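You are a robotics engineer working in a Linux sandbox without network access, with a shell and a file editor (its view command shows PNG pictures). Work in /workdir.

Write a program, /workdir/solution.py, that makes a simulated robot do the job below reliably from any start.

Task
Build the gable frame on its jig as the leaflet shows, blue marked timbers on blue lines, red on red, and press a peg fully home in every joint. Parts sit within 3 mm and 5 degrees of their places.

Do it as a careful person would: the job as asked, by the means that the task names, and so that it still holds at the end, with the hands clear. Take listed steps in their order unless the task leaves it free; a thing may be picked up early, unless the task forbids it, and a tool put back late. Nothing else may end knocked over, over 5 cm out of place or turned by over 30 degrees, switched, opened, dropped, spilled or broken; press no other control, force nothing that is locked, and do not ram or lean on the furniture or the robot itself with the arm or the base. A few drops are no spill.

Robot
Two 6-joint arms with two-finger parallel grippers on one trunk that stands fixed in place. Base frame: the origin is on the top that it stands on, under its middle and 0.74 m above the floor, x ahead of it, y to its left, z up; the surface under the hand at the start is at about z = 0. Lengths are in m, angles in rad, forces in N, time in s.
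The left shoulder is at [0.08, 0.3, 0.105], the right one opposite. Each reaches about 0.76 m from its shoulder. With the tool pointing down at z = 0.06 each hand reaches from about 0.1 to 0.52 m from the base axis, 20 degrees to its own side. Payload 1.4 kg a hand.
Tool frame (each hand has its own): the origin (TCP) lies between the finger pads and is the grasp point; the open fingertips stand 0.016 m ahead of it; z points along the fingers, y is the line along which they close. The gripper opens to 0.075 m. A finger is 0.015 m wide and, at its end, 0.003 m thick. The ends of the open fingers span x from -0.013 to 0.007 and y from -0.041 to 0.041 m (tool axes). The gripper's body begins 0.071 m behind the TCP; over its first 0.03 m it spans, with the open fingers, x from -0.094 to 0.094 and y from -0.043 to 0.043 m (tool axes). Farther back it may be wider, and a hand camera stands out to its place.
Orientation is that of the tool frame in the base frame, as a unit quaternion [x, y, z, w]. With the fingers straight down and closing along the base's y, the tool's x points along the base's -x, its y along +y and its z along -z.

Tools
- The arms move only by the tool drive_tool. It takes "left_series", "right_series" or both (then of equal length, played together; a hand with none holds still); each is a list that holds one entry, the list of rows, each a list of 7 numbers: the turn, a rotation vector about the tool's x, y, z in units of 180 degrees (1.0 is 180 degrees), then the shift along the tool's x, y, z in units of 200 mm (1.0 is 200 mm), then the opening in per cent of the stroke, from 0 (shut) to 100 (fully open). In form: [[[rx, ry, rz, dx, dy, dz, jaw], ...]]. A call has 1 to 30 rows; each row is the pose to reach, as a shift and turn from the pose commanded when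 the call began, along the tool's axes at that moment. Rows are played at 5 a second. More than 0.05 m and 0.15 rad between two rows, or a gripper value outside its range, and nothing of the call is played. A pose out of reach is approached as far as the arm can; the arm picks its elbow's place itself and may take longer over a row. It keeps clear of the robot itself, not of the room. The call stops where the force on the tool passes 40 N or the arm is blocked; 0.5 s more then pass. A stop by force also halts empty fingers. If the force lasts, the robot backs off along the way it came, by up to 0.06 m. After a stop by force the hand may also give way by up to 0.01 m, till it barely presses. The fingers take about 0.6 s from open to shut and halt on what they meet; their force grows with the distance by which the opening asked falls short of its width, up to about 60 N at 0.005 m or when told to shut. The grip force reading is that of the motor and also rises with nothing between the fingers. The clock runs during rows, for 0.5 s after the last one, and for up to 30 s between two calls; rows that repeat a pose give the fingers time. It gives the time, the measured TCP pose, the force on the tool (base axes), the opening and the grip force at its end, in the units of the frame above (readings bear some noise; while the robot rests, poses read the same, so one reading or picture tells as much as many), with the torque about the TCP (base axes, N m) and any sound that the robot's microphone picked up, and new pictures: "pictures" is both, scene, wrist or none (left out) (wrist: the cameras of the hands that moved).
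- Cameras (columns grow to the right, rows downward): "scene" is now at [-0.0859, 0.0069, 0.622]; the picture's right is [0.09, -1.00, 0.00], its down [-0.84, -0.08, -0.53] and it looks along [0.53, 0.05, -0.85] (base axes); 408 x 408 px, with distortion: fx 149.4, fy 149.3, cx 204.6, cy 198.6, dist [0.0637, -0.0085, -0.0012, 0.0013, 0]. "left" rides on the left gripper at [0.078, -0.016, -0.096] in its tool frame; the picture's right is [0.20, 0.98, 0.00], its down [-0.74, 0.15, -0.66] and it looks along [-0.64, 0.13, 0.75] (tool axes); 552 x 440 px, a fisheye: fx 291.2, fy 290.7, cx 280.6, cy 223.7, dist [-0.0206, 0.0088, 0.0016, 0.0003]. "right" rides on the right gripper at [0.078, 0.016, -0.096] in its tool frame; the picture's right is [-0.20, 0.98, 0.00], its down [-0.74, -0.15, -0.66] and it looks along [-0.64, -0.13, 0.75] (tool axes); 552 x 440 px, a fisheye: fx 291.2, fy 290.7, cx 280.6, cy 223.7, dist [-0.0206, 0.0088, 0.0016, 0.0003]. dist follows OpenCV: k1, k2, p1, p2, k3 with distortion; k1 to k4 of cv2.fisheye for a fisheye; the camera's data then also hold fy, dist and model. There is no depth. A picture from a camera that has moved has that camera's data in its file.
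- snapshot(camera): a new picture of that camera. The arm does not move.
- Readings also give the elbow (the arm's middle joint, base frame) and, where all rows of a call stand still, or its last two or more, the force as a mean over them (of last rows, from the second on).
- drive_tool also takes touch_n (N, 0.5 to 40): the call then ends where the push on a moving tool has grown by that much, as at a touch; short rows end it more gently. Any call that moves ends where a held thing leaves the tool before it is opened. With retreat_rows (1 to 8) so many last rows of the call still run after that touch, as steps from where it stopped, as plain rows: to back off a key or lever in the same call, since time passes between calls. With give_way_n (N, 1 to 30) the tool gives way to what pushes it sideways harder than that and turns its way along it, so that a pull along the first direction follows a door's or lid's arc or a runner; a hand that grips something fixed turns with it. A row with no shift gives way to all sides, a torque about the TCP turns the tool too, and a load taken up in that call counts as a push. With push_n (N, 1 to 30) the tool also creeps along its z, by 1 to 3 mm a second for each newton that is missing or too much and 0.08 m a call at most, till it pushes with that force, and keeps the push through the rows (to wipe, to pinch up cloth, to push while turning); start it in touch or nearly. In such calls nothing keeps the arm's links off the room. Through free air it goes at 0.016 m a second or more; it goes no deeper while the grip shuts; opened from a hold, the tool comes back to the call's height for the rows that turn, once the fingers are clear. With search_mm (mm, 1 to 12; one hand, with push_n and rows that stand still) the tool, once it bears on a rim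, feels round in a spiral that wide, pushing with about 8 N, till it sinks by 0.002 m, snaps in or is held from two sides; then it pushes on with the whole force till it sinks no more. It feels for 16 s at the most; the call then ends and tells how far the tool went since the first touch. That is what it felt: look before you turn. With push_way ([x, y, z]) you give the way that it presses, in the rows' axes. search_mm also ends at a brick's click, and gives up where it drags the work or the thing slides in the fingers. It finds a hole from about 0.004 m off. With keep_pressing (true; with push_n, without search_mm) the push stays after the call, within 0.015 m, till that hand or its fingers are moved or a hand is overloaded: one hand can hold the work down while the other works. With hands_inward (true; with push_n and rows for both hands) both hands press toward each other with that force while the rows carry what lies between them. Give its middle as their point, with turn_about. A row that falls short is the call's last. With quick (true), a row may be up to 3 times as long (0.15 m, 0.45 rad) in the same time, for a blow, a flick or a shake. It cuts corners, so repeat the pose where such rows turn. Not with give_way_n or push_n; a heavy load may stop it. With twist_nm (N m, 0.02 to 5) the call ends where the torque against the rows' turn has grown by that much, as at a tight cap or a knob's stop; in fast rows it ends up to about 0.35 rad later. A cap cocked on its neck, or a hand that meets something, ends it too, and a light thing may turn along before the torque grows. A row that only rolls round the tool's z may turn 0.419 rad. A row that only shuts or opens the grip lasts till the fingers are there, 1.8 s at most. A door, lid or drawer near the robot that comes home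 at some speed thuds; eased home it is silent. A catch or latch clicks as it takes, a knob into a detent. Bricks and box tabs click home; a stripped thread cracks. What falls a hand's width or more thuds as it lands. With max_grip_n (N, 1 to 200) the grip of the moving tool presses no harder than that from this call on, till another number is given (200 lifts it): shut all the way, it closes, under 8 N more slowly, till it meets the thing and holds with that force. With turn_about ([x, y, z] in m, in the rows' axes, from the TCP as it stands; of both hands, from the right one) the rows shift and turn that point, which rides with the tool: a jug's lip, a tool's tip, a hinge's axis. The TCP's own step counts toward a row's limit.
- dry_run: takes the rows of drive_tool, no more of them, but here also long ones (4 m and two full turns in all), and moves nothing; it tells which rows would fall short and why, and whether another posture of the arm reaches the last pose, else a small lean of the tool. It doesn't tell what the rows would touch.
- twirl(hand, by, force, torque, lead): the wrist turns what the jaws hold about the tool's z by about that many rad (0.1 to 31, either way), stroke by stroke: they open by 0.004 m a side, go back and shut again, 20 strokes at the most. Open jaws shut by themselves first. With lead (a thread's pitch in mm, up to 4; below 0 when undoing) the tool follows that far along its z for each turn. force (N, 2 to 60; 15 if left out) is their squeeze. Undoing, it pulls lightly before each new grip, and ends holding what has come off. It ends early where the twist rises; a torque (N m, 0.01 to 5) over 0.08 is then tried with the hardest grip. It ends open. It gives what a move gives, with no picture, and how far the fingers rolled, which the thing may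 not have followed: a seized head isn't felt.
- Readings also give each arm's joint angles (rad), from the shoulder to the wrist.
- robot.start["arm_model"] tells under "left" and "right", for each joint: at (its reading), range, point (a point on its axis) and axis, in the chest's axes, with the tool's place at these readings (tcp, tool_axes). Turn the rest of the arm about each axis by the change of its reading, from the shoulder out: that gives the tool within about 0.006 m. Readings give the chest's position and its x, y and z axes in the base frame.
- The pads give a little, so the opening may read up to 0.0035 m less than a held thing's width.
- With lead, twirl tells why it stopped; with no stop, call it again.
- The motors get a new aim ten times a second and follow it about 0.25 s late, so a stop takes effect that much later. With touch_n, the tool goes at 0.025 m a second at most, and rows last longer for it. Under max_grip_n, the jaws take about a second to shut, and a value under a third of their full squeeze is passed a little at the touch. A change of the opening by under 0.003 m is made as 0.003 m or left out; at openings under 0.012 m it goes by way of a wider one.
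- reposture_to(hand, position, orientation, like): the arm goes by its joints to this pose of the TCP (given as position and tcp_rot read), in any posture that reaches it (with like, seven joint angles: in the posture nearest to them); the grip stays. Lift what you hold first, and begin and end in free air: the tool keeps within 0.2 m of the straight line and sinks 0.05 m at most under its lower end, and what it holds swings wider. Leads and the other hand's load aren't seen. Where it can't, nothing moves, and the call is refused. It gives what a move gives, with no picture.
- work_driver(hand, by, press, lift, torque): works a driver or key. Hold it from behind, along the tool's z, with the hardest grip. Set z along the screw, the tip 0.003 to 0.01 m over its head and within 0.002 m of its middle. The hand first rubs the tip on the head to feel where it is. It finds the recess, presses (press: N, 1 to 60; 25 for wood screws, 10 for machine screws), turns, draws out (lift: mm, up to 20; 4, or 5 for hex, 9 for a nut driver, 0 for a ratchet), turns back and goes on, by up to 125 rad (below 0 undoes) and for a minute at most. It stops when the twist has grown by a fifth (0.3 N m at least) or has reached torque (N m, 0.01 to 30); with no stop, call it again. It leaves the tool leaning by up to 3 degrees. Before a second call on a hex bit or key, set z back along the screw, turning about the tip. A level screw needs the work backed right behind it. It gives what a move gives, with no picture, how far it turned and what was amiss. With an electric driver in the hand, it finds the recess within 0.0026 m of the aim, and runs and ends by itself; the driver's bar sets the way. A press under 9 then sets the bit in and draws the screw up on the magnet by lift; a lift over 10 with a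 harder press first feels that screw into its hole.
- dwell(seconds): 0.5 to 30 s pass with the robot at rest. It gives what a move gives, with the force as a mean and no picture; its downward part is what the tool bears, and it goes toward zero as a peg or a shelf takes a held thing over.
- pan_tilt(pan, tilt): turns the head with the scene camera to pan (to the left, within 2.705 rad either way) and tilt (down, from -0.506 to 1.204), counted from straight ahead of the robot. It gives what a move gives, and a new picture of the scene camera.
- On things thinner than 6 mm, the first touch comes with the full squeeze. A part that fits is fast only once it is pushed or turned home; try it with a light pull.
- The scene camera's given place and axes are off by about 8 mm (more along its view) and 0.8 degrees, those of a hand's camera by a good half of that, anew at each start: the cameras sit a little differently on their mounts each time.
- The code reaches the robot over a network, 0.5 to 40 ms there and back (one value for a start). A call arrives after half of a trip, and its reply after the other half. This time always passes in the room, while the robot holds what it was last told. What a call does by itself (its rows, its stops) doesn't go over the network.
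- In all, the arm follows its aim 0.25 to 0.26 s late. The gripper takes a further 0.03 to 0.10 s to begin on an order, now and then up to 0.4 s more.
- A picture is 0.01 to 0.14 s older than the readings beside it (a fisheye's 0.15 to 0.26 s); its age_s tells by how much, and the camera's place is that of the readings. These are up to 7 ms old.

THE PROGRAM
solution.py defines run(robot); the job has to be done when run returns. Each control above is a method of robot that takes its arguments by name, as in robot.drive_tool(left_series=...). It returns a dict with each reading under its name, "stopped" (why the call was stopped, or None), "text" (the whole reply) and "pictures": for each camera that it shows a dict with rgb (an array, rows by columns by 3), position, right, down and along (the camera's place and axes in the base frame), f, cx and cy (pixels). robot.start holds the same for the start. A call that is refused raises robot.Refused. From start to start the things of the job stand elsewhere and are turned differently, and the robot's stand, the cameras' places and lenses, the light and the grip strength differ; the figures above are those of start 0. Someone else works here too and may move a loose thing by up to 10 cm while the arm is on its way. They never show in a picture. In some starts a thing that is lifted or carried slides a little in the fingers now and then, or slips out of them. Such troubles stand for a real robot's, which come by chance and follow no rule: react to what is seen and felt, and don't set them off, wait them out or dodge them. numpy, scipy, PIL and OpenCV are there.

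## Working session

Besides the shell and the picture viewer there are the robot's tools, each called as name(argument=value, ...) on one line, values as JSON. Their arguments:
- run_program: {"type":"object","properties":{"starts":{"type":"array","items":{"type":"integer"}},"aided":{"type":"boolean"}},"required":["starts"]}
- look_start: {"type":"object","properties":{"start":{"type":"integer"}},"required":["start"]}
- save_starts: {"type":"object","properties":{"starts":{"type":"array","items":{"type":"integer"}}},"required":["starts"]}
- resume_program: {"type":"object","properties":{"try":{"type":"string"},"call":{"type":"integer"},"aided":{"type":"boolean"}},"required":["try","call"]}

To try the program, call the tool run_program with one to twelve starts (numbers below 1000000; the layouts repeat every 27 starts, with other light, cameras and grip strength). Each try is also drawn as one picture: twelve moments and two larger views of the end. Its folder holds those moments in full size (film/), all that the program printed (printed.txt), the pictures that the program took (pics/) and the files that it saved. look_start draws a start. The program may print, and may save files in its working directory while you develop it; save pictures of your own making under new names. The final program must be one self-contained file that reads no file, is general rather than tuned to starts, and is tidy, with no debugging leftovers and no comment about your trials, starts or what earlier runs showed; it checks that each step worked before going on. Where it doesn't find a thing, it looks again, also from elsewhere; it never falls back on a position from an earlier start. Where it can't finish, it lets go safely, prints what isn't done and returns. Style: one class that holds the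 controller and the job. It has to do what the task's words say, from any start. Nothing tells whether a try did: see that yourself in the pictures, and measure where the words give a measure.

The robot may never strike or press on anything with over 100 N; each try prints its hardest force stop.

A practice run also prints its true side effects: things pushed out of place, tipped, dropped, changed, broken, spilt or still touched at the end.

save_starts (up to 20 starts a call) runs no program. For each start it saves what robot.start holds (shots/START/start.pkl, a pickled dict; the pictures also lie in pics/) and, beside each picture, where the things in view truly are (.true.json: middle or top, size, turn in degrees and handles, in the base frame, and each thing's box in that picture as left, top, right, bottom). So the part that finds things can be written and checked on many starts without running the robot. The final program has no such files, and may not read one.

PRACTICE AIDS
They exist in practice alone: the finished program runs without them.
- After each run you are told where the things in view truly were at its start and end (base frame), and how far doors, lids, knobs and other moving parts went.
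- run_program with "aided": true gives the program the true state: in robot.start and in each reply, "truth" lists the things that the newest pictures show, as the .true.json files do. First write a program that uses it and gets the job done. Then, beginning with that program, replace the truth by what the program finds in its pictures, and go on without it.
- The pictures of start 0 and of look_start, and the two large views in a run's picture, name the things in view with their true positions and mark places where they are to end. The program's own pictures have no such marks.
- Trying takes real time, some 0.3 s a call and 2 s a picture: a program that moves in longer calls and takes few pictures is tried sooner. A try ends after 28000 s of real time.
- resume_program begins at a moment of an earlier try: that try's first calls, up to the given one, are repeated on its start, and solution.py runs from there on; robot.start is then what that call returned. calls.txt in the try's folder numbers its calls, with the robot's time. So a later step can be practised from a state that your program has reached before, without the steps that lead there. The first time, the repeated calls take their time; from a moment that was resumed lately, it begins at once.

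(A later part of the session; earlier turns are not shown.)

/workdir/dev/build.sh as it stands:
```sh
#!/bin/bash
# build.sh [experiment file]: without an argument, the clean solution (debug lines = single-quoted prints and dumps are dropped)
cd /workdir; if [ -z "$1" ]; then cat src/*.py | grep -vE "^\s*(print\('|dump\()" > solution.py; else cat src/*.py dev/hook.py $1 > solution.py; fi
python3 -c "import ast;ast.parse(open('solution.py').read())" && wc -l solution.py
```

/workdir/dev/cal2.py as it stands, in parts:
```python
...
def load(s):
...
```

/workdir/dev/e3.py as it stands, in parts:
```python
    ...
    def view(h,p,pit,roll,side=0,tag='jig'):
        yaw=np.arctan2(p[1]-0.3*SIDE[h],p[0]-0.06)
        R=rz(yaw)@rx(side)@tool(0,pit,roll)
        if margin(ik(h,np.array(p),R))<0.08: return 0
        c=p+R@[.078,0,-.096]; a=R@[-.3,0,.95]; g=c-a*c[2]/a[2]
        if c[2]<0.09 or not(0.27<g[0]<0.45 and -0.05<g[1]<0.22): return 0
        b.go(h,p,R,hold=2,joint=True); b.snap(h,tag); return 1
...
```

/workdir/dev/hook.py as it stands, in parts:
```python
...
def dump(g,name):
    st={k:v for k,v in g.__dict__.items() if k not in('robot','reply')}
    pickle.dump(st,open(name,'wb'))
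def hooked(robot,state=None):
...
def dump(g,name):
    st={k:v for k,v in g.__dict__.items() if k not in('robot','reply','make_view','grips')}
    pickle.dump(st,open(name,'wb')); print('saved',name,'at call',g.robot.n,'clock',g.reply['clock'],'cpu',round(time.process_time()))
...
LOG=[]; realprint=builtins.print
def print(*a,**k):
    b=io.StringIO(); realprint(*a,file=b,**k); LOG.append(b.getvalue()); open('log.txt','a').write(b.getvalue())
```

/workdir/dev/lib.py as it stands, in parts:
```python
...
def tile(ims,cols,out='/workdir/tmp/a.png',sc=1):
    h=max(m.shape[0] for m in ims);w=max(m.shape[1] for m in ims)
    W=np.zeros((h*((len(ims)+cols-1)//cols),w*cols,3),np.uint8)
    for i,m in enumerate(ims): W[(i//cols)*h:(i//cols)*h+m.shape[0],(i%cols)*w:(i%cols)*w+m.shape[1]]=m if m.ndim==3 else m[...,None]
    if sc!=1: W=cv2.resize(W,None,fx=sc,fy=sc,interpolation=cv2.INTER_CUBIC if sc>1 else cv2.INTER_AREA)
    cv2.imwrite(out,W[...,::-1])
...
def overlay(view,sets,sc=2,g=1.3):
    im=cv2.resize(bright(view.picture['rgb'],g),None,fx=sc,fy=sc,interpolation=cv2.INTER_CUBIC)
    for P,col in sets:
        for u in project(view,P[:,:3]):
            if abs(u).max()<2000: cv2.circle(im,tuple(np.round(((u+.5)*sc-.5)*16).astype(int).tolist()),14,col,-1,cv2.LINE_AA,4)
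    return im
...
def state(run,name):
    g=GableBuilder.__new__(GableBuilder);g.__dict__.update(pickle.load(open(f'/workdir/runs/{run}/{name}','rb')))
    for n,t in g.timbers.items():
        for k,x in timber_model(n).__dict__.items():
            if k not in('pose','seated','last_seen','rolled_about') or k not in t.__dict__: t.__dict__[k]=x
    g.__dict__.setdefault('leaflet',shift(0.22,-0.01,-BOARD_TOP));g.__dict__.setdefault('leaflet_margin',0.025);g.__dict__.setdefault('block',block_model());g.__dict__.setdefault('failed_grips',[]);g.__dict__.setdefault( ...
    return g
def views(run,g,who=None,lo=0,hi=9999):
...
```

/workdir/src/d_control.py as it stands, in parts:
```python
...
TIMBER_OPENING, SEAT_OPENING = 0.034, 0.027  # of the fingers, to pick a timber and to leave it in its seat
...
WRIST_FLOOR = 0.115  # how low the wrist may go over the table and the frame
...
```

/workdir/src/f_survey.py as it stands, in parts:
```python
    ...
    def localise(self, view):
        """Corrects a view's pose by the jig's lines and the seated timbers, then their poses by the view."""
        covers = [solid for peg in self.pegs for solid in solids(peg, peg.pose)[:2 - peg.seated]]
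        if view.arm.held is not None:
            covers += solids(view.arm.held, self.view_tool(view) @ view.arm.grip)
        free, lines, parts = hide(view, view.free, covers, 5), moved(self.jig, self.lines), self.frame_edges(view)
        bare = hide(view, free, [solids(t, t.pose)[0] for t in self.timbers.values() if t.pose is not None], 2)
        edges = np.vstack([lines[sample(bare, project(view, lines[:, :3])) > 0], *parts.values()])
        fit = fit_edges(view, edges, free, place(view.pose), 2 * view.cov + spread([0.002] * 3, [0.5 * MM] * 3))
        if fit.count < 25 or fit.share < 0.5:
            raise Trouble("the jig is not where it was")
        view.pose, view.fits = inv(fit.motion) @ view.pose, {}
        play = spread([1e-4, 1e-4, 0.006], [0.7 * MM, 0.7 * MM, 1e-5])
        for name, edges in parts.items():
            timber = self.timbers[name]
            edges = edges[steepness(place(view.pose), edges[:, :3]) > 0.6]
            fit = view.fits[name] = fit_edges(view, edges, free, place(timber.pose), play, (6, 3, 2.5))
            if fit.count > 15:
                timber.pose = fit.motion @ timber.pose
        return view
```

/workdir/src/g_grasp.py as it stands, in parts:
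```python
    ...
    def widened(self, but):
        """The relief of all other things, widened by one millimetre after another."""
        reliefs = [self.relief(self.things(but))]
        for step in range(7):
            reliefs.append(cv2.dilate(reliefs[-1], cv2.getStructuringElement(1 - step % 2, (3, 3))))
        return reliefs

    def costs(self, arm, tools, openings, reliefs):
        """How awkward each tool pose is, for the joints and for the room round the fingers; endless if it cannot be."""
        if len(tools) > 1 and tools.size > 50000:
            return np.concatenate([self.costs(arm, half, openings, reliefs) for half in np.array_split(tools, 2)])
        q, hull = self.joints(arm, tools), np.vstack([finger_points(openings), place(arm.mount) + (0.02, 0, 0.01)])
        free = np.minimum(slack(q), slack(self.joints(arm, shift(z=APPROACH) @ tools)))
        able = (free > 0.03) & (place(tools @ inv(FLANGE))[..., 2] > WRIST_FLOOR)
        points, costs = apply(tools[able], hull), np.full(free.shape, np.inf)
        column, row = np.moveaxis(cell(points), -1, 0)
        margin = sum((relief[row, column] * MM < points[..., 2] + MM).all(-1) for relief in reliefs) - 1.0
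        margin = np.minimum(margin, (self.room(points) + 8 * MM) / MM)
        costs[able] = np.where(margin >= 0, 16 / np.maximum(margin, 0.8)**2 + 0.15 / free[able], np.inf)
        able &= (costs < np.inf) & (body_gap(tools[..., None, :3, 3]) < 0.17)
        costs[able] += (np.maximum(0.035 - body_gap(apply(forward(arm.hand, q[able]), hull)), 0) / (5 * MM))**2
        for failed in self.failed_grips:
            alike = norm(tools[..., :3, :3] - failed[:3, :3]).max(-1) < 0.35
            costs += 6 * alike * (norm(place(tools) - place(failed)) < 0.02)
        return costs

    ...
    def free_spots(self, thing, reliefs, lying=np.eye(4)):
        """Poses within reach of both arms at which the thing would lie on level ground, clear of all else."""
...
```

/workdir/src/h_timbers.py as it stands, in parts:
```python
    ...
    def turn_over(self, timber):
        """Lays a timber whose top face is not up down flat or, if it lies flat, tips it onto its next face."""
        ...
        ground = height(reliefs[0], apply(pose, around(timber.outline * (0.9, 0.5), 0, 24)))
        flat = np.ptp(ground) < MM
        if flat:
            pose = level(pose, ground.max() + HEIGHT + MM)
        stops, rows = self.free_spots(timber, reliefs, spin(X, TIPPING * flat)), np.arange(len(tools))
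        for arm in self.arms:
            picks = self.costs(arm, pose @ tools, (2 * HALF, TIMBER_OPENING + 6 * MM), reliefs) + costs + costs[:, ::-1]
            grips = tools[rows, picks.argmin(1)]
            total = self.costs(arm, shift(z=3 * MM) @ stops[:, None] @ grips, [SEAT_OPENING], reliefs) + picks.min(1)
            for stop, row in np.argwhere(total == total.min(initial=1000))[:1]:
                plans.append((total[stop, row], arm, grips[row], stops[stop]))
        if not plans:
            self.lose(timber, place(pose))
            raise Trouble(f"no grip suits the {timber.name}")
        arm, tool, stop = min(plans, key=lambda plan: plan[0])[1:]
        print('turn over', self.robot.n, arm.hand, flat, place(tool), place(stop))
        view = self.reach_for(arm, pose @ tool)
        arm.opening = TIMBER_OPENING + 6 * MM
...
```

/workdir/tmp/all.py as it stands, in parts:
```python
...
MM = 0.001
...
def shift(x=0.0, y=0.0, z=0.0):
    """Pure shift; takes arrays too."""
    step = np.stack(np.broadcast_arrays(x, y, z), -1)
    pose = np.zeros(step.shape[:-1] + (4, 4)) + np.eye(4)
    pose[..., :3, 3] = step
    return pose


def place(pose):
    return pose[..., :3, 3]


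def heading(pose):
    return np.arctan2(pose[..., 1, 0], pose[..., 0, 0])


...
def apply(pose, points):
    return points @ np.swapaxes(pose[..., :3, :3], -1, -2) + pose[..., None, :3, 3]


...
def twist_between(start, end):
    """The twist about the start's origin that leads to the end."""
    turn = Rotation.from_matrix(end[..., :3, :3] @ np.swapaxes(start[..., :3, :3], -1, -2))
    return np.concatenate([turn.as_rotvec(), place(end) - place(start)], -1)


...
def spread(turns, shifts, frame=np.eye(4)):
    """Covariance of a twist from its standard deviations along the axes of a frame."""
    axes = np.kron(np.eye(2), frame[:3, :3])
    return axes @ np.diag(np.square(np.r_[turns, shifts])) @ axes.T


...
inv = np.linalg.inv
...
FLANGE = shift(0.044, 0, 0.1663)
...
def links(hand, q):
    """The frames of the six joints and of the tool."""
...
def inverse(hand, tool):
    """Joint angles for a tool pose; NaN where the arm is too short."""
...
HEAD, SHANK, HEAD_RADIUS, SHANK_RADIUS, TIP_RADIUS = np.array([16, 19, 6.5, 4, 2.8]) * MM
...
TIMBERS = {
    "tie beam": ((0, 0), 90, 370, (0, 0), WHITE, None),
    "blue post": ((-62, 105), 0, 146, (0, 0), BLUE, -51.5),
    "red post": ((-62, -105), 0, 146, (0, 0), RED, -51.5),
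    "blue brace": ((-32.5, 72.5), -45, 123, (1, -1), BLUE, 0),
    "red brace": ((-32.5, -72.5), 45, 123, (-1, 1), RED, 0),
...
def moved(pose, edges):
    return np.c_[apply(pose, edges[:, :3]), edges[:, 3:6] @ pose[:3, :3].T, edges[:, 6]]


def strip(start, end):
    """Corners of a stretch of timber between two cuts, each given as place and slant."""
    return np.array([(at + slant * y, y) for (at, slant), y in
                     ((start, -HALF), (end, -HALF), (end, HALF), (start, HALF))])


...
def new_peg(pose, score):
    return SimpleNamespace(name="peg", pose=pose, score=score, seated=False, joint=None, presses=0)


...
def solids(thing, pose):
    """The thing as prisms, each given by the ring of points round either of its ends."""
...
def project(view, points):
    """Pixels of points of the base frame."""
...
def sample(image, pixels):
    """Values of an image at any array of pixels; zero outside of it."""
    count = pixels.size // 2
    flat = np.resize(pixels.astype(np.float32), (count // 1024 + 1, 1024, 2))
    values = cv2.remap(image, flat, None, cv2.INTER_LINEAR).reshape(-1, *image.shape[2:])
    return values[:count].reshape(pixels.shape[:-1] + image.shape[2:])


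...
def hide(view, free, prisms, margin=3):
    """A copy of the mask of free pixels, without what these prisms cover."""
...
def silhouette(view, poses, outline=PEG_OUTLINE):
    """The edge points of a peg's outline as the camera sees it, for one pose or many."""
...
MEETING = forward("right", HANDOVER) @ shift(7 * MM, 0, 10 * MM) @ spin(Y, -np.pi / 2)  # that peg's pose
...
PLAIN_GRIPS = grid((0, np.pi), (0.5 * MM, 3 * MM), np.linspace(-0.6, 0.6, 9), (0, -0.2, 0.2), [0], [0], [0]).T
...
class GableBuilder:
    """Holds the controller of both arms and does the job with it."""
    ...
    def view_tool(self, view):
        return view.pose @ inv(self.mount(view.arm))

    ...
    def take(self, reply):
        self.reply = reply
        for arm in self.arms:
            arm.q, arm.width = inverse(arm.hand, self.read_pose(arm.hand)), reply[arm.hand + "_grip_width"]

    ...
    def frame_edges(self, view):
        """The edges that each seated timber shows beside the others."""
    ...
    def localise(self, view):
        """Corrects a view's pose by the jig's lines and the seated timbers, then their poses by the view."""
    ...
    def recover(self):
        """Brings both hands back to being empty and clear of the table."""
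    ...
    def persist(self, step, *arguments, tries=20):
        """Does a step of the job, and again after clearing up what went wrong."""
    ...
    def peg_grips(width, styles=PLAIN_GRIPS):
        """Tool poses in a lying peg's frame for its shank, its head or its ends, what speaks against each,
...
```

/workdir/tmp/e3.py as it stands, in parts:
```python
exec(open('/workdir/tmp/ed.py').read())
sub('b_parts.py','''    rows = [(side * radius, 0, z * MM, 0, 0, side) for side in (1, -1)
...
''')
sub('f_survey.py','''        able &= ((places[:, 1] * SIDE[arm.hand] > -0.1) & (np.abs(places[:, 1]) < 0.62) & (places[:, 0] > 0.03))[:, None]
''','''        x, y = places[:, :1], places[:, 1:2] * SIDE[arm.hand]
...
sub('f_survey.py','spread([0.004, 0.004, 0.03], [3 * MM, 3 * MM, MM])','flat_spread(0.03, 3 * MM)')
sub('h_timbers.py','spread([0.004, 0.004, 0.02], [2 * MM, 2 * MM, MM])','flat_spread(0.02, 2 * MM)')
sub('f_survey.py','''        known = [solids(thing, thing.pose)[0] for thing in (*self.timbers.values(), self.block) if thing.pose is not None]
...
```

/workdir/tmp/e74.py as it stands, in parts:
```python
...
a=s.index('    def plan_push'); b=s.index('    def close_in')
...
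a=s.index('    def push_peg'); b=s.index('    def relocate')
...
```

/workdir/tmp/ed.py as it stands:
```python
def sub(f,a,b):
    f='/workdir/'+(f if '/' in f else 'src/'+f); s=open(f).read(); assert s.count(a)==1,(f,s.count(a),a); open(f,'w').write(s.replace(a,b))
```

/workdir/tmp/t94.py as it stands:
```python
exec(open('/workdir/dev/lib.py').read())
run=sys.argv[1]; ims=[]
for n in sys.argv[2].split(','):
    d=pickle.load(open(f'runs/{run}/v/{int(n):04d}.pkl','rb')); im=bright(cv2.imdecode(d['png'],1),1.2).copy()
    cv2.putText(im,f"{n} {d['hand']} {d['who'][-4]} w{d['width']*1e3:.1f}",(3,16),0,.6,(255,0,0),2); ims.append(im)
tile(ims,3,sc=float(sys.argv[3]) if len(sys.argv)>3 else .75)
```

```bash
cd /workdir; cat > tmp/t127.py <<'E'
exec(open('dev/lib.py').read())
tools,costs,handy=GableBuilder.peg_grips(2*SHANK_RADIUS)
for st,t,h in zip(PLAIN_GRIPS,tools,handy):
    if st[1]<MM and st[3]==0:
        q=inverse('right',MEETING@t); print(st[:3],h,place(MEETING@t@inv(FLANGE)), place(links('right',q)[3]) if not np.isnan(q).any() else '')
E
python3 tmp/t127.py; grep -n "forearm" -B6 runs/040_start*/log.txt | cut -c1-200; grep -n "WRIST_FLOOR" src/*.py; ls dev; cat dev/x21.py; grep -n "turn over" runs/*/log.txt | cut -c1-160
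```

```text
[ 0.     0.001 -0.6  ] False [ 0.278 -0.081  0.255] [ 0.278 -0.082  0.329]
[ 0.     0.001 -0.45 ] False [ 0.291 -0.1    0.241] [ 0.29  -0.101  0.315]
[ 0.     0.001 -0.3  ] False [ 0.302 -0.118  0.224] [ 0.302 -0.118  0.298]
[ 0.     0.001 -0.15 ] True [ 0.311 -0.132  0.204] [ 0.313 -0.131  0.278]
[0.    0.001 0.   ] True [ 0.318 -0.144  0.182] [ 0.323 -0.141  0.255]
[0.    0.001 0.15 ] True [ 0.324 -0.155  0.158] [ 0.335 -0.149  0.231]
[0.    0.001 0.3  ] True [ 0.328 -0.163  0.132] [ 0.346 -0.154  0.203]
[0.    0.001 0.45 ] False [ 0.33  -0.168  0.105] [ 0.358 -0.154  0.172]
[0.    0.001 0.6  ] False [ 0.33  -0.168  0.078] [ 0.374 -0.147  0.133]
[ 3.142  0.001 -0.6  ] False [ 0.325 -0.155  0.163] [ 0.358 -0.137  0.226]
[ 3.142  0.001 -0.45 ] False [ 0.318 -0.144  0.187] [ 0.33  -0.137  0.26 ]
[ 3.142  0.001 -0.3  ] True [ 0.31  -0.131  0.208] [ 0.311 -0.13   0.282]
[ 3.142  0.001 -0.15 ] False [ 0.3   -0.114  0.227] [ 0.296 -0.117  0.301]
[3.142 0.001 0.   ] False [ 0.288 -0.097  0.241] [ 0.282 -0.102  0.314]
[3.142 0.001 0.15 ] False [ 0.276 -0.078  0.254] [ 0.27  -0.085  0.327]
[3.142 0.001 0.3  ] False [ 0.263 -0.057  0.263] [ 0.257 -0.064  0.336]
[3.142 0.001 0.45 ] False [ 0.25  -0.038  0.266] [ 0.246 -0.044  0.339]
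[3.142 0.001 0.6  ] True [ 0.27  -0.072  0.198] [ 0.269 -0.073  0.272]
runs/040_start5/log.txt-319-  checked 611 16 0.76 0.92 [0.1 0.1 0.8]
runs/040_start5/log.txt-320-saved p8.pkl at call 611 clock 1358.2 cpu 171
runs/040_start5/log.txt-321-peg 611 13.8 right 0.008 True [ 147.475 -307.909    6.5  ] [-0.801 -0.    -0.599] None
runs/040_start5/log.txt-322-    descended [-0.4  1.9  1.9]
runs/040_start5/log.txt-323-   picked 618 0.97 0.0065
runs/040_start5/log.txt-324-   joint ('tie beam', 'blue post', (0, 105)) 0.26 1.1 nominal [ 5.133  0.    40.932]
runs/040_start5/log.txt:325:   ! 619 drive_tool stopped in row 22 (right hand): the arm was blocked (forearm on something outside); the commanded pose is now the measured one []
runs/040_start5/log.txt:326:TROUBLE the right arm stopped short (stopped in row 22 (right hand): the arm was blocked (forearm on something outside); the commanded pose is now the measured one) 619
src/d_control.py:29:WRIST_FLOOR = 0.115  # how low the wrist may go over the table and the frame
src/g_grasp.py:17:        able = (free > 0.03) & (place(tools @ inv(FLANGE))[..., 2] > WRIST_FLOOR)
base0.py
base1.py
build.sh
cal1.py
cal2.py
cam.py
e1.py
e2.py
e3.py
e4.py
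fake.py
fit5.py
hook.py
jigfit.py
kin.py
lib.py
mont.py
plog.py
truth.py
x1.py
x10.py
x11.py
x12.py
x13.py
x2.py
x20.py
x21.py
x22.py
x23.py
x3.py
x4.py
x5.py
x6.py
x7.py
x8.py
x9.py
def run(robot):
    g=hooked(robot,'033_start3/trouble212.pkl'); g.take(robot.start)
    t=g.timbers['blue rafter']
    try:
        g.recover()
        up=g.find(t); print('found',up,place(t.pose@shift(z=-.01)),t.pose[2,:2]); dump(g,'found.pkl')
        for i in range(6):
            g.turn_over(t); dump(g,f'turned{i}.pkl')
            up=g.find(t); print('found',up,place(t.pose@shift(z=-.01)),t.pose[2,:2],[(x['centre'],x['yaw'],x['tilt']) for x in g.reply['truth'] if x['name']=='blue marked rafter'])
            if up and i>0: break
    except Exception: print('CRASH',traceback.format_exc()[-900:])
    realprint(''.join(l[:200].strip()+'\n' for l in LOG if 'saved' not in l)[-3500:])
runs/034_start3/log.txt:6:turn over 18 3.569972561544665 left False [-0.042  0.     0.006] [0.404 0.346 0.02 ]
runs/034_start3/log.txt:11:turn over 32 3.2011772830718153 left True [0.036 0.    0.007] [0.464 0.136 0.032]
runs/035_start3/log.txt:6:turn over 18 3.5584863922003933 left False [-0.042  0.     0.006] [0.404 0.346 0.02 ]
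runs/035_start3/log.txt:10:turn over 32 3.7815538330873193 left True [0.036 0.    0.007] [0.463 0.101 0.031]
runs/035_start3/log.txt:17:turn over 58 3.4580884093155237 left True [-0.04   0.     0.007] [0.463 0.031 0.031]
runs/035_start3/log.txt:25:turn over 85 3.9885415977480734 left True [-0.042  0.     0.006] [0.463 0.031 0.031]
runs/035_start3/log.txt:32:turn over 113 5.174235451353333 left False [-0.052  0.     0.005] [0.464 0.346 0.02 ]
runs/035_start3/log.txt:40:turn over 140 3.140971672158 left True [0.033 0.    0.007] [0.463 0.066 0.031]
runs/040_start4/log.txt:88:turn over 251 2.884361351677824 left True [-0.038  0.     0.007] [0.389 0.418 0.019]
runs/040_start4/log.txt:93:turn over 276 2.937947292130862 left True [-0.038  0.     0.007] [0.389 0.418 0.019]
runs/040_start4/log.txt:98:turn over 301 2.9398365588685524 left True [-0.038  0.     0.007] [0.389 0.418 0.019]
```

```bash
cd /workdir; python3 - <<'E'
exec(open('tmp/ed.py').read())
sub('g_grasp.py','def costs(self, arm, tools, openings, reliefs):','def costs(self, arm, tools, openings, reliefs, floor=WRIST_FLOOR):')
sub('g_grasp.py','''            return np.concatenate([self.costs(arm, half, openings, reliefs) for half in np.array_split(tools, 2)])''',
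'''            halves = np.array_split(tools, 2)
            return np.concatenate([self.costs(arm, half, openings, reliefs, floor) for half in halves])''')
sub('g_grasp.py','[..., 2] > WRIST_FLOOR)','[..., 2] > floor)')
sub('d_control.py','WRIST_FLOOR = 0.115  # how low the wrist may go over the table and the frame','WRIST_FLOOR, TIPPING_FLOOR = 0.115, 0.09  # how low the wrist may go as a rule, and to tip a timber over')
sub('h_timbers.py','''            total = self.costs(arm, shift(z=3 * MM) @ stops[:, None] @ grips, [SEAT_OPENING], reliefs) + picks.min(1)
''','''            tipped = shift(z=3 * MM) @ stops[:, None] @ grips
            total = self.costs(arm, tipped, [SEAT_OPENING], reliefs, TIPPING_FLOOR) + picks.min(1)
''')
E
cat > tmp/t128.py <<'E'
exec(open('dev/lib.py').read())
# every timber on its side / upside down at many places: is there a plan?
g=state('044_start37','trouble258.pkl'); self=g
class Done(Exception): pass
def rf(arm,tool,*a): raise Done(arm.hand)
g.reach_for=rf; g.robot=SimpleNamespace(n=0)
import builtins
rp=print
def print(*a,**k): pass
for name in TIMBERS:
    t=g.timbers[name]; keep=t.pose,t.seated; t.seated=False; t.pose=None
    sp=g.free_spots(t,g.widened(t)); res=[]
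    t0=time.time()
    for p in sp[g.rng.choice(len(sp),10)]:
        t.pose=p
        try: g.turn_over(t)
        except Done as d: res.append(str(d)[0])
        except Trouble: res.append(f'FAIL{(place(p)[:2]*1e3).round()},{heading(p):.1f}')
    rp(name,len(sp),res,round((time.time()-t0)/10,1)); t.pose,t.seated=keep
E
python3 tmp/t128.py
```

```text
tie beam 284 ['r', 'r', 'l', 'l', 'l', 'l', 'l', 'l', 'l', 'r'] 0.7
blue post 994 ['l', 'l', 'l', 'l', 'l', 'r', 'l', 'l', 'r', 'l'] 1.4
red post 994 ['l', 'r', 'l', 'l', 'l', 'r', 'l', 'l', 'l', 'l'] 1.4
blue brace 1142 ['l', 'r', 'l', 'l', 'l', 'l', 'r', 'l', 'l', 'l'] 1.7
red brace 1144 ['l', 'r', 'l', 'l', 'r', 'r', 'l', 'l', 'l', 'l'] 1.6
blue rafter 470 ['r', 'l', 'l', 'l', 'l', 'l', 'l', 'l', 'l', 'l'] 0.8
red rafter 408 ['l', 'l', 'l', 'l', 'l', 'l', 'l', 'l', 'l', 'l'] 0.8
collar beam 741 ['r', 'r', 'l', 'l', 'l', 'r', 'l', 'r', 'l', 'l'] 1.2
```

save_starts(starts=[29,32,34,37,43])

```text
shots/29: start.pkl, pics/000_scene.true.json, pics/000_right.true.json, pics/000_left.true.json
shots/32: start.pkl, pics/000_scene.true.json, pics/000_right.true.json, pics/000_left.true.json
shots/34: start.pkl, pics/000_scene.true.json, pics/000_right.true.json, pics/000_left.true.json
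shots/37: start.pkl, pics/000_scene.true.json, pics/000_right.true.json, pics/000_left.true.json
shots/43: start.pkl, pics/000_scene.true.json, pics/000_right.true.json, pics/000_left.true.json
```

```bash
cd /workdir; cat > dev/x24.py <<'E'
def run(robot):
    g=hooked(robot,'044_start37/trouble258.pkl'); g.take(robot.start)
    try:
        g.recover()
        for timber in g.timbers.values():
            g.persist(g.fit_timber, timber, tries=5)
    except Exception: print('CRASH',traceback.format_exc()[-900:])
    realprint(''.join(l[:130].strip()+'\n' for l in LOG if 'saved' not in l and not l.startswith('    '))[-2500:])
E
dev/build.sh dev/x24.py; f() { grep -vE "measured|^     [0-9]|tip |clearance|saved" runs/$1/log.txt | awk -v a="$2" -v b="$3" '$0~a{p=1} p{print} $0~b{if(p)exit}' | cut -c1-190; }; f 044_start29 "peg 5[0-9][0-9]" "zzz"
```

```text
2362 solution.py
peg 519 11.2 left 0.013 False [ 82.03  -67.187   6.5  ] [0.884 0.328 0.333] None
    descended [-1.4  2.   3.8]
    again [-0.4  1.6  3.5]
   picked 526 0.94 0.011
peg 532 0.8 right 0.008 True [ 325.246 -101.051   18.5  ] [-0.989  0.     0.149] None
TROUBLE a peg has moved 535
peg 541 0.9 right 0.008 True [326.647 -96.254  18.5  ] [-1.  0.  0.] None
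    descended [-0.2 -0.3  0.8]
   picked 547 0.86 0.0066
   joint ('tie beam', 'blue post', (0, 105)) 0.26 1.0 nominal [ 5.133  0.    40.932]
   across 554 11 1.0 [0.8 0.  1.7]
   entered 0 [ 6.1  0.1 44. ]
  checked 568 19 0.9 0.91 [0.1 0.2 1.4]
peg 568 55.5 left 0.013 False [  -7.623 -199.889    6.5  ] [0.962 0.138 0.236] None
   ! 569 drive_tool None ["left hand out of reach, approached as far as the arm can: row 26 (row 26: the arm would meet the robot's body; short by 0.018 m and 0.07 rad)"]
TROUBLE the left arm stopped short (out of reach) 569
peg 572 56.2 right 0.013 False [  -7.623 -199.889    6.5  ] [ 0.928 -0.229  0.294] None
    detour 574 0.015446685918385484
   ! 575 drive_tool None ["right hand out of reach, approached as far as the arm can: row 21 (row 21: the arm would meet the robot's body; short by 0.009 m and 0.105 rad)"]
TROUBLE the right arm stopped short (out of reach) 575
peg 578 49.7 right 0.013 False [  -7.623 -199.889    6.5  ] [ 0.722  0.641 -0.259] None
    detour 578 0.01215702406858805
   ! 581 drive_tool None ["right hand out of reach, approached as far as the arm can: row 2 (row 2: the arm would meet the robot's body; short by 0.01 m and 0.017 rad)"]
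TROUBLE the right arm stopped short (out of reach) 581
    detour 585 0.024321880095116138
peg 590 54.9 right 0.013 False [  -7.816 -199.527    6.5  ] [ 0.857  0.316 -0.408] None
    detour 590 0.021384126719213286
   ! 594 drive_tool None ["right hand out of reach, approached as far as the arm can: row 6 (row 6: the arm would meet the robot's body; short by 0.003 m and 0.0 rad)"]
    descended [0.  1.7 3.5]
   ! 596 drive_tool None ["right hand out of reach, approached as far as the arm can: row 1 (row 1: the arm would meet the robot's body; short by 0.005 m and 0.017 rad)"]
    again [-0.   1.9  3.6]
   picked 599 0.85 0.0099
    detour 599 0.020214760076829447
peg 608 0.9 right 0.008 True [ 202.325 -206.075    6.5  ] [-0.989  0.    -0.149] None
    descended [ 0.2 -0.3 -0.1]
   picked 614 0.98 0.0066
   joint ('blue rafter', 'red rafter', (150, 0)) 0.26 1.1 nominal [ 5.133  0.    40.932]
   across 621 11 1.0 [ 0.5 -0.  -3.1]
   entered 3 [ 3.8  0.1 37.7]
  checked 658 20 0.95 0.99 [-0.2 -0.5  0.6]
inspect 660 {'blue rafter'}
inspect 662 set()
The frame is built and every peg is home.
```

resume_program(try="044_start37", call=258, aided=true)

```text
start 37: the program ran to its end; ended at 733 s after 78 calls; force stops 0; side effects: none; picture: runs/046_start37/film.png
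truly, at the start (base frame, m): tie beam middle [0.312, 0.338, 0.01], turned 1.0 degrees; collar beam middle [0.291, 0.516, 0.01], turned -2.0 degrees; blue marked post middle [0.412, 0.459, 0.01], turned 5.0 degrees; blue marked brace middle [0.285, -0.225, 0.01], turned 0.0 degrees; blue marked rafter middle [0.377, -0.154, 0.01], turned 1.0 degrees; red marked post middle [0.536, -0.339, 0.01], turned 95.0 degrees; red marked brace middle [0.343, 0.616, 0.01], turned -173.0 degrees; red marked rafter middle [0.4, 0.385, 0.01], turned -2.0 degrees; oak peg middle [0.396, -0.22, 0.007], turned 161.0 degrees; oak peg middle [0.297, -0.257, 0.007], turned 163.0 degrees; oak peg middle [0.129, -0.086, 0.007], turned 129.0 degrees; oak peg middle [0.448, -0.223, 0.007], turned 130.0 degrees; oak peg middle [0.405, -0.378, 0.007], turned 64.0 degrees; oak peg middle [0.47, -0.371, 0.007], turned -155.0 degrees; oak peg middle [0.485, -0.457, 0.007], turned -4.0 degrees; oak peg middle [0.25, -0.28, 0.007], turned 88.0 degrees
truly, at the end (base frame, m): tie beam middle [0.369, 0.079, 0.022], turned -90.0 degrees; collar beam middle [0.44, 0.079, 0.022], turned -90.0 degrees; blue marked post middle [0.306, 0.185, 0.022], turned 0.0 degrees; blue marked brace middle [0.336, 0.152, 0.022], turned -45.0 degrees; blue marked rafter middle [0.43, 0.168, 0.022], turned -45.0 degrees; red marked post middle [0.306, -0.025, 0.022], turned 0.0 degrees; red marked brace middle [0.336, 0.007, 0.022], turned 45.0 degrees; red marked rafter middle [0.431, -0.008, 0.022], turned 45.0 degrees; oak peg middle [0.396, -0.22, 0.007], turned 161.0 degrees; oak peg middle [0.297, -0.257, 0.007], turned 163.0 degrees; oak peg middle [0.129, -0.086, 0.007], turned 129.0 degrees; oak peg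 middle [0.448, -0.223, 0.007], turned 130.0 degrees; oak peg middle [0.405, -0.378, 0.007], turned 64.0 degrees; oak peg middle [0.47, -0.371, 0.007], turned -155.0 degrees; oak peg middle [0.485, -0.457, 0.007], turned -4.0 degrees; oak peg middle [0.25, -0.28, 0.007], turned 88.0 degrees
bar 10 0.8710245 [np.float32(0.40951067), np.float32(0.38833177), np.float64(0.15000000000000002)]
sized 16 0.43008304 [0.412 0.391 0.012] [ 0.99   0.142 -0.006]
fits [] [0.412 0.391 0.012] [-0.006  0.   ]
turn over 16 left True [-0.038  0.     0.007] [0.524 0.419 0.019]
timber red rafter 7.2 left True [-22.527   0.      2.017] [ 0.435  0.    -0.9  ] None 29
timber red rafter 1.8 right False [-20.35    0.      2.059] [ 0.296  0.    -0.955] None 41
timber collar beam 1.8 left False [ 5.684 -0.     2.059] [-0.296  0.    -0.955] None 58
```

```bash
cd /workdir; f() { grep -vE "measured|^     [0-9]|tip |clearance|saved" runs/$1/log.txt | awk -v a="$2" -v b="$3" '$0~a{p=1} p{print} $0~b{if(p)exit}' | cut -c1-150; }; f 044_start32 "^peg 3[0-9][0-9]" "^peg 4[0-9][0-9]"; echo ...; grep -n "" runs/044_start32/log.txt | sed -n '/peg 6[2-4][0-9]/,$p' | grep -vE "measured|tip |clearance|saved" | cut -d: -f2- | cut -c1-150 | head -70
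```

```text
peg 319 1.0 right 0.008 True [ 331.693 -447.706    6.5  ] [ 0.955  0.    -0.296] None
    descended [ 0.4 -0.9  1.8]
   picked 326 0.95 0.0065
   joint ('red rafter', 'collar beam', (72, -78)) 0.55 2.5 nominal [12.957  0.    39.58 ]
TROUBLE the left hand missed a peg 334
peg 344 1.0 right 0.008 True [248.296 -18.055  18.5  ] [ 0.955  0.    -0.296] None
    descended [0.2 0.2 1.3]
   picked 350 0.81 0.0065
   joint ('red rafter', 'collar beam', (72, -78)) 0.55 2.5 nominal [12.957  0.    39.58 ]
   across 357 8 0.8 [ 0.5 -0.   0.5]
   entered 0 [13.9 -0.6 38.7]
  checked 370 17 0.81 0.87 [ 0.4  0.5 -0.1]
peg 370 1.0 right 0.008 True [ 388.731 -477.493    6.5  ] [ 0.955  0.    -0.296] None
    descended [ 0.4 -0.5  1.9]
   picked 377 0.93 0.0065
   joint ('blue rafter', 'collar beam', (72, 78)) 0.26 1.2 nominal [ 5.133  0.    40.932]
TROUBLE the left hand missed a peg 385
peg 395 1.0 right 0.008 True [248.296 -18.055  18.5  ] [ 0.955  0.    -0.296] None
    descended [-0.6 -0.4  1.1]
   picked 401 0.81 0.0065
   joint ('blue rafter', 'collar beam', (72, 78)) 0.26 1.2 nominal [ 5.133  0.    40.932]
   across 408 8 0.8 [ 0.1  0.  -0.9]
   entered 0 [ 5.1  0.2 40.7]
  checked 421 19 0.9 0.88 [ 0.3  0.7 -0.2]
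peg 421 2.0 right 0.008 True [ 528.986 -370.653    6.5  ] [-0.989  0.     0.149] None
...
peg 637 4.8 right 0.008 True [ 436.926 -195.177    6.5  ] [ 0.956  0.    -0.295] None
    descended [-0.2 -0.   0.9]
   picked 644 0.95 0.0067
   joint ('blue rafter', 'red rafter', (150, 0)) 0.55 2.6 nominal [12.957  0.    39.58 ]
   across 651 6 0.75 [ 2.4 -0.  -3.4]
     655 [-2.1 -0.4 39.1]
     656 [-0.9  0.7 22.4]
TROUBLE the jig is not where it was 657
peg 666 10.7 right 0.013 False [521.996 114.567  30.149] [ 0.918  0.396 -0.014] None
TROUBLE a peg has moved 669
TROUBLE no grip suits the peg 676
leaflet 72.563286 [ 0.225 -0.036 -0.012]
TROUBLE no grip suits the peg 733
leaflet 39.402424 [ 0.228 -0.033 -0.012]
    detour 853 0.0262556586199643
leaflet 102.3877 [ 0.225 -0.036 -0.012]
peg 879 6.7 left 0.013 False [523.584 120.607  18.5  ] [-0.9    0.     0.435] None
    descended [ 0.4 -0.7  1.1]
   picked 885 0.69 0.0108
peg 891 0.8 right 0.008 True [309.224  15.304  18.5  ] [-1.  0.  0.] None
    descended [-0.8 -0.2  0.7]
   picked 898 0.81 0.0067
   joint ('blue rafter', 'red rafter', (150, 0)) 0.55 2.6 nominal [12.957  0.    39.58 ]
   across 905 11 1.0 [-0.2  0.   0.6]
     909 [-1.6 -2.2 41. ]
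     910 [ 0.6  2.4 24.8]
     911 [ 0.7  0.6 24. ]
     914 [0.9 0.1 4. ]
   entered 0 [12.5  0.6 38.8]
     916 [0.3 0.4 0. ]
  checked 919 16 0.76 0.78 [0.1 0.2 0.3]
inspect 921 {'red post'}
inspect 923 set()
The frame is built and every peg is home.
```

```bash
cd /workdir; ls runs/044_start32/v | sed -n '/0326/,/0336/p;/0655/,/0677/p' | tr '\n' ' '; python3 tmp/t94.py 044_start32 328,330,379,381,656,657
```

```text
0655.pkl 0656.pkl 0657.pkl 0662.pkl 0669.pkl 0674.pkl 0676.pkl 0680.pkl 0682.pkl 0685.pkl 0687.pkl 0689.pkl 0691.pkl 0693.pkl 0695.pkl 0697.pkl 0699.pkl 0701.pkl 0703.pkl 0705.pkl 0707.pkl 0710.pkl 0712.pkl 0715.pkl 0717.pkl 0719.pkl 0721.pkl 0723.pkl 0725.pkl 0727.pkl 0729.pkl 0731.pkl 0733.pkl 0737.pkl 0739.pkl 0742.pkl 0744.pkl 0746.pkl 0749.pkl 0752.pkl 0754.pkl 0756.pkl 0758.pkl 0760.pkl 0762.pkl 0764.pkl 0766.pkl 0769.pkl 0771.pkl 0773.pkl 0775.pkl 0777.pkl 0779.pkl 0781.pkl 0783.pkl 0785.pkl 0787.pkl 0789.pkl 0791.pkl 0794.pkl 0796.pkl 0798.pkl 0800.pkl 0802.pkl 0804.pkl 0806.pkl 0808.pkl 0810.pkl 0812.pkl 0814.pkl 0816.pkl 0818.pkl 0820.pkl 0822.pkl 0824.pkl 0826.pkl 0828.pkl 0830.pkl 0832.pkl 0834.pkl 0837.pkl 0839.pkl 0841.pkl 0843.pkl 0845.pkl 0847.pkl 0849.pkl 0851.pkl 0853.pkl 0855.pkl 0857.pkl 0859.pkl 0861.pkl 0863.pkl 0865.pkl 0867.pkl 0869.pkl 0871.pkl 0873.pkl 0875.pkl 0877.pkl 0879.pkl 0881.pkl 0882.pkl 0887.pkl 0894.pkl 0895.pkl 0900.pkl 0902.pkl 0905.pkl 0909.pkl 0910.pkl 0911.pkl 0914.pkl 0916.pkl 0919.pkl 0921.pkl 0923.pkl 
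```

```bash
cd /workdir; mv runs/044_start32/v/32*.pkl /tmp 2>/dev/null; ls runs/044_start32/v | awk -F. '$1>=320 && $1<=390' | tr '\n' ' '; ls runs/044_start32/v | awk -F. '$1>=320 && $1<=390' | wc -l
```

```text
0322.pkl 0323.pkl 0328.pkl 0330.pkl 0340.pkl 0346.pkl 0347.pkl 0352.pkl 0354.pkl 0357.pkl 0361.pkl 0362.pkl 0365.pkl 0367.pkl 0370.pkl 0373.pkl 0374.pkl 0379.pkl 0381.pkl 19
```

View /workdir/tmp/a.png

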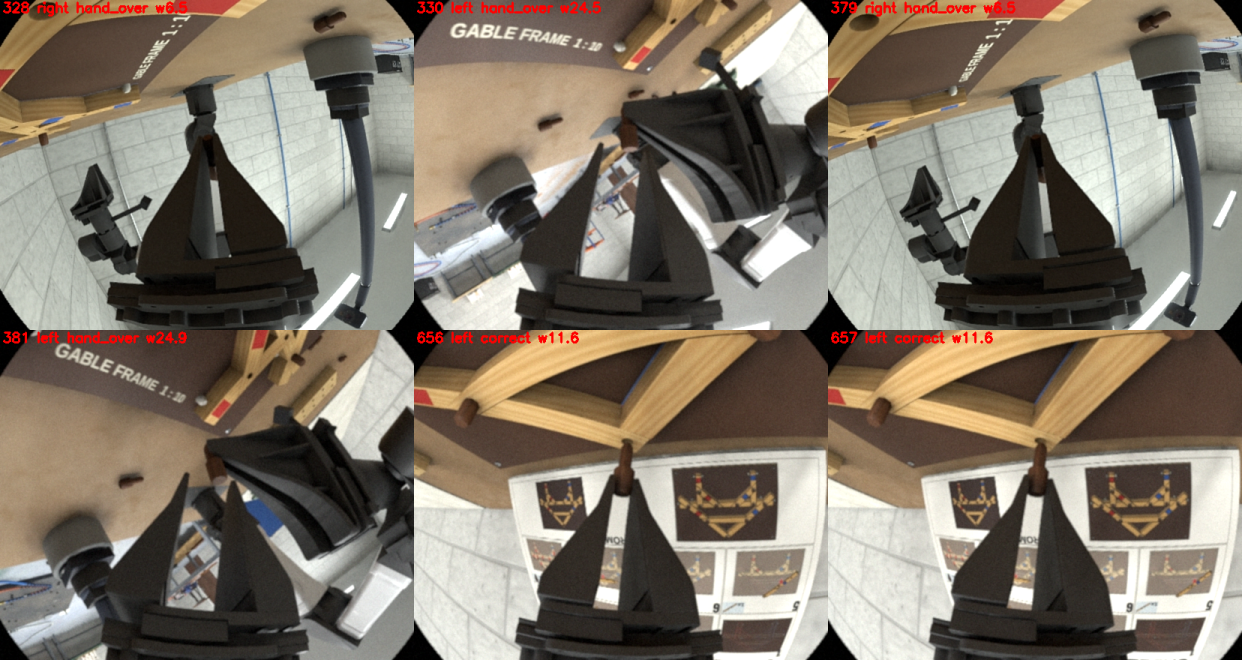

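```bash
cd /workdir; cat > tmp/t129.py <<'E'
exec(open('dev/lib.py').read())
run='044_start32'
fe=fit_edges
def fit_edges(*a,**k):
    f=fe(*a,**k)
    if len(a)==5: print('      fit',len(a[1]),f.count,round(f.share,2),(twist_between(np.eye(4),f.motion)[:3]*1e3).round(1),((apply(f.motion,a[3][None])[0]-a[3])*1e3).round(1))
    return f
ims=[]
for st,ns in (('trouble334.pkl',(328,330,352,354)),('trouble385.pkl',(379,381)),('trouble657.pkl',(655,656,657,909,910,911))):
    g=state(run,st)
    for n in ns:
        v=views(run,g,None,n,n)[0]
        v.arm.held=new_peg(np.eye(4),1) if v.held else None; v.arm.grip=v.grip
        t0=g.view_tool(v); p0=v.pose.copy()
        print(n,v.hand)
        try: g.localise(v)
        except Trouble as t: print('   ',t)
        print('   tool moved',((place(g.view_tool(v))-place(t0))*1e3).round(1))
        if n in(328,330,352,354,656,657): ims.append(overlay(v,[(moved(g.jig,g.lines),(0,255,0))]+[(e,(255,0,255)) for e in g.frame_edges(v).values()],1))
tile(ims,3)
E
python3 tmp/t129.py; grep -n "def fit_edges" -A52 src/c_vision.py | cut -d- -f2-
```

```text
328 right
      fit 596 187 0.94 [-0.   0.8  1.5] [-0.4 -1.8 -1. ]
   tool moved [0.6 1.9 1. ]
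330 left
      fit 612 75 0.97 [-6.2 -3.3 -5.4] [-0.9 -0.1  1. ]
   tool moved [ 1.3 -0.2 -1.3]
352 right
      fit 596 186 0.94 [ 0.1 -0.1  0.1] [ 0.6 -1.7 -0.3]
   tool moved [-0.6  1.8  0.3]
354 left
      fit 615 75 0.99 [-6.  -2.8 -5. ] [-0.9  0.1  0.8]
   tool moved [ 1.3 -0.4 -1.2]
379 right
      fit 597 187 0.92 [1.4 0.7 3.5] [ 0.2 -1.4 -0.6]
   tool moved [0.2 1.6 0.4]
381 left
      fit 609 114 0.98 [-7.7 -2.5 -2.6] [-0.8  1.3  1. ]
   tool moved [ 1.  -1.1 -1.7]
655 left
      fit 606 114 1.0 [ 0.8 -2.8  4.5] [1.  1.1 0.2]
   tool moved [-1.3 -1.6 -0.5]
656 left
      fit 607 107 1.0 [ 0.9 -3.4  3.8] [0.2 1.8 0.9]
   tool moved [-0.5 -2.2 -1.2]
657 left
      fit 604 47 0.43 [-7.4 -3.3 -3.1] [-1.8 -1.2  2.8]
    the jig is not where it was
   tool moved [0. 0. 0.]
909 left
      fit 602 116 1.0 [ 0.9 -2.6  2.7] [0.3 1.1 0.8]
   tool moved [-0.6 -1.4 -1. ]
910 left
      fit 607 112 0.97 [ 1.8 -2.5  3.8] [-0.4  1.3 -0.1]
   tool moved [ 0.1 -1.8 -0.1]
911 left
      fit 607 112 0.96 [ 0.9 -0.8  3.9] [-0.5  0.4 -0.6]
   tool moved [ 0.3 -0.9  0.6]
137:def fit_edges(view, edges, free, pivot, cov, radii=(8, 4, 2.5, 2.5)):
    """Moves a set of edge points onto their edges in the picture, within a prior covariance.

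    Gives the motion, its covariance, and the number and the share of the visible points that fit."""
    twist, prior = np.zeros(6), inv(cov)
    fit = SimpleNamespace(motion=np.eye(4), cov=cov, count=0, share=0.0)
    for radius in radii:
        pixels = project(view, apply(fit.motion, edges[:, :3]))
        seen = edges[sample(free, pixels) > 0]
        if len(seen) < 6:
            return SimpleNamespace(motion=np.eye(4), cov=cov, count=0, share=0.0)
        found, normal, contrast = find_edges(view, moved(fit.motion, seen), radius)
        for _ in range(4):
            points = apply(fit.motion, seen[:, :3])
            nudged = project(view, points + np.vstack([np.zeros(3), 1e-5 * np.eye(3)])[:, None])
            miss, *rest = ((found - nudged) * normal).sum(-1)
            slope = (miss - rest).T / 1e-5
            rows = np.c_[np.cross(points - pivot - twist[3:], slope), slope]
            weight = np.clip(contrast / 0.08 - 0.5, 0, 1) / (1 + (miss / (radius / 5))**2)
            fit.cov = inv(rows.T @ (rows * weight[:, None]) + prior)
            twist = twist + fit.cov @ (rows.T @ (weight * miss) - prior @ twist)
            fit.motion = motion(twist, pivot)
        fit.count = int(((contrast > 0.06) & (np.abs(miss) < 1.0)).sum())
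        fit.share = fit.count / len(seen)
    return fit


def search_lines(view, lines, cov, rng):
    """Coarse search for the motion about the camera that puts the jig's lines onto the picture's."""
    maps, pivot, lines = line_maps(view.picture["rgb"]) * view.free[..., None], place(view.pose), lines[::2]
    root = np.linalg.cholesky(cov)
    twists, scale = 1.2 * rng.normal(size=(5000, 6)) @ root.T, 0.4
    for sigma in (5, 4, 4, 3, 3, 2, 2, 1.5):
        values = sample(blur(maps, sigma), project(view, apply(motion(twists, pivot), lines[:, :3])))
        score = np.sqrt(values[:, np.arange(len(lines)), lines[:, 6].astype(int)]).sum(1)
        best = twists[np.argsort(-score)[:40]]
        twists = np.vstack([best, np.repeat(best, 25, 0) + scale * rng.normal(size=(1000, 6)) @ root.T])
        scale *= 0.7
    return motion(twists[0], pivot)


def top_view(view, image, bounds, z, step):
    """The image as seen from above on the level z; rows run along x and columns along y."""
    (x0, x1), (y0, y1) = bounds
    xs, ys = np.meshgrid(np.arange(x0, x1, step), np.arange(y0, y1, step), indexing="ij")
    points = np.dstack([xs, ys, np.full_like(xs, z)])
    return sample(image, project(view, points)), points


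def spot_jig(picture):
    """Rough place and heading of the jig: in the scene picture it is darker than all four sides round it."""
    step = 4 * MM
    view = SimpleNamespace(picture=picture, pose=camera_pose(picture))
```

```bash
cd /workdir; cat > tmp/t130.py <<'E'
exec(open('dev/lib.py').read())
import re
cv2.setNumThreads(0)
def first(self,view):
    covers = [solid for peg in self.pegs for solid in solids(peg, peg.pose)[:2 - peg.seated]]
    if view.arm.held is not None:
        covers += solids(view.arm.held, self.view_tool(view) @ view.arm.grip)
    free, lines, parts = hide(view, view.free, covers, 5), moved(self.jig, self.lines), self.frame_edges(view)
    bare = hide(view, free, [solids(t, t.pose)[0] for t in self.timbers.values() if t.pose is not None], 2)
    edges = np.vstack([lines[sample(bare, project(view, lines[:, :3])) > 0], *parts.values()])
    cov=2 * view.cov + spread([0.002] * 3, [0.5 * MM] * 3)
    return [fit_edges(view, edges, free, place(view.pose), cov, r) for r in ((8,4,2.5,2.5),(4,2.5,2.5,2.5),(12,6,3,2.5),(6,6,4,2.5,2.5))]
out=[]
for run in sys.argv[2:]:
    sv=[(m[0],int(m[1])) for m in re.findall(r'saved (\S+) at call (\d+)',open(f'runs/{run}/log.txt').read())]
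    for (name,lo),(_,hi) in zip(sv,sv[1:]):
        g=state(run,name)
        for v in views(run,g,None,lo+1,hi):
            if not {'enter_hole','press_peg','seat_timber','hover','hand_over','press_again'}&set(v.who): continue
            if 'set_opening' in v.who or 'let_go' in v.who: continue
            v.arm.held=None if not v.held else new_peg(np.eye(4),1) if v.held=='peg' else g.timbers[v.held]; v.arm.grip=v.grip
            if v.held in g.timbers: v.arm.held.pose=None
            F=first(g,v); t=place(g.view_tool(v))
            out.append((run,v.n,v.held or '-',[f.count for f in F],[f.share for f in F],[apply(inv(f.motion),t[None])[0]-t for f in F]))
pickle.dump(out,open(sys.argv[1],'wb'))
E
(python3 tmp/t130.py tmp/l1.pkl 044_start32 044_start43 044_start37 044_start29 & python3 tmp/t130.py tmp/l2.pkl 044_start34 044_start36 044_start40 043_start46; wait); cat > tmp/t131.py <<'E'
import pickle,numpy as np
np.set_printoptions(precision=2,suppress=True,linewidth=170)
O=pickle.load(open('tmp/l1.pkl','rb'))+pickle.load(open('tmp/l2.pkl','rb'))
S=np.array([o[4] for o in O]);print(len(O));print(np.percentile(S,[0,1,3,10,50],axis=0))
for o in O:
    b=np.argmax(o[4])
    if o[4][0]<0.72 or o[4][b]-o[4][0]>0.1: print(o[0][4:],o[1],o[2],o[3],np.array(o[4]),(o[5][0]*1e3),(o[5][b]*1e3))
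E
python3 tmp/t131.py | head -70
```

```text
1235
[[0.   0.   0.   0.  ]
 [0.74 0.28 0.76 0.71]
 [0.81 0.7  0.82 0.8 ]
 [0.88 0.86 0.89 0.88]
 [0.97 0.97 0.97 0.97]]
start32 657 peg [43, 19, 102, 43] [0.39 0.17 0.95 0.39] [ 1.54  1.3  -3.32] [-2.65 -1.8  -3.04]
start37 187 red brace [102, 105, 105, 100] [0.72 0.74 0.74 0.7 ] [-0.5   1.13  0.61] [-0.37  1.01  0.57]
start37 206 blue rafter [121, 140, 129, 123] [0.47 0.54 0.51 0.48] [-0.83  0.52 -1.28] [-0.52  1.62 -0.68]
start36 395 - [19, 20, 78, 20] [0.26 0.28 0.99 0.28] [ 0.33 -0.19  0.42] [ 0.38  2.67 -4.01]
start36 430 - [24, 25, 78, 23] [0.33 0.35 0.99 0.32] [ 0.24 -0.04  0.38] [ 0.32  2.35 -4.24]
start46 349 peg [0, 0, 0, 0] [0. 0. 0. 0.] [0. 0. 0.] [0. 0. 0.]
start46 384 peg [0, 0, 0, 0] [0. 0. 0. 0.] [0. 0. 0.] [0. 0. 0.]
start46 517 - [46, 46, 45, 46] [0.71 0.71 0.69 0.71] [ 1.85  0.93 -1.37] [ 1.85  0.93 -1.37]
start46 706 peg [54, 52, 120, 58] [0.46 0.43 0.98 0.48] [ 3.91 -2.89 -2.48] [-1.92  2.52 -3.06]
```

```bash
cd /workdir; python3 - <<'E'
exec(open('tmp/ed.py').read())
sub('f_survey.py','''        fit = fit_edges(view, edges, free, place(view.pose), 2 * view.cov + spread([0.002] * 3, [0.5 * MM] * 3))
''','''        cov = 2 * view.cov + spread([0.002] * 3, [0.5 * MM] * 3)
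        fits = [fit_edges(view, edges, free, place(view.pose), cov, (wide, wide / 2, 2.5, 2.5)) for wide in (8, 13)]
        fit = max(fits, key=lambda fit: fit.count)
''')
E
cat > tmp/t132.py <<'E'
exec(open('dev/lib.py').read())
run='044_start32'; ims=[]
for st,nr,nl in (('trouble334.pkl',328,330),('trouble385.pkl',352,354),('trouble385.pkl',379,381),('trouble385.pkl',403,405)):
    g=state(run,st)
    r=views(run,g,None,nr,nr)[0]; l=views(run,g,None,nl,nl)[0]
    g.right.held=new_peg(np.eye(4),1); g.right.grip=r.grip; g.left.held=None
    g.localise(r); g.localise(l)
    grip=r.grip
    peg=g.view_tool(r)@grip
    print(nr,r.width,(place(inv(g.view_tool(l))@peg)*1e3).round(1),(inv(g.view_tool(l))@peg)[:3,2],place(grip)*1e3,grip[:3,2])
    for v in (r,l):
        u=project(v,place(peg)[None])[0].astype(int); im=overlay(v,[(silhouette(v,peg),(0,255,0))],sc=4,g=1.8)
        ims.append(im[u[1]*4-150:u[1]*4+150,u[0]*4-150:u[0]*4+150])
tile(ims[::2]+ims[1::2],4)
E
python3 tmp/t132.py; sed -n 326,336p runs/044_start32/calls.txt
```

```text
328 0.0065 [ 0.1  2.8 42. ] [0.522 0.013 0.853] [-13.121   0.     14.064] [ 0.955  0.    -0.296]
352 0.0065 [ 0.3  2.7 42.5] [0.519 0.013 0.855] [-13.121   0.     14.064] [ 0.955  0.    -0.296]
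379 0.0065 [-2.7  2.8 40.2] [0.25  0.014 0.968] [-13.121   0.     14.064] [ 0.955  0.    -0.296]
403 0.0065 [-2.6  2.5 40.8] [0.254 0.017 0.967] [-13.121   0.     14.064] [ 0.955  0.    -0.296]
326 723.7 s drive_tool
327 728.3 s drive_tool
328 729.2 s drive_tool
329 735.3 s drive_tool
330 737.3 s drive_tool
331 739.1 s drive_tool
332 740.6 s drive_tool
333 742.2 s drive_tool
334 744.1 s drive_tool
335 745.5 s drive_tool
336 746.8 s drive_tool
```

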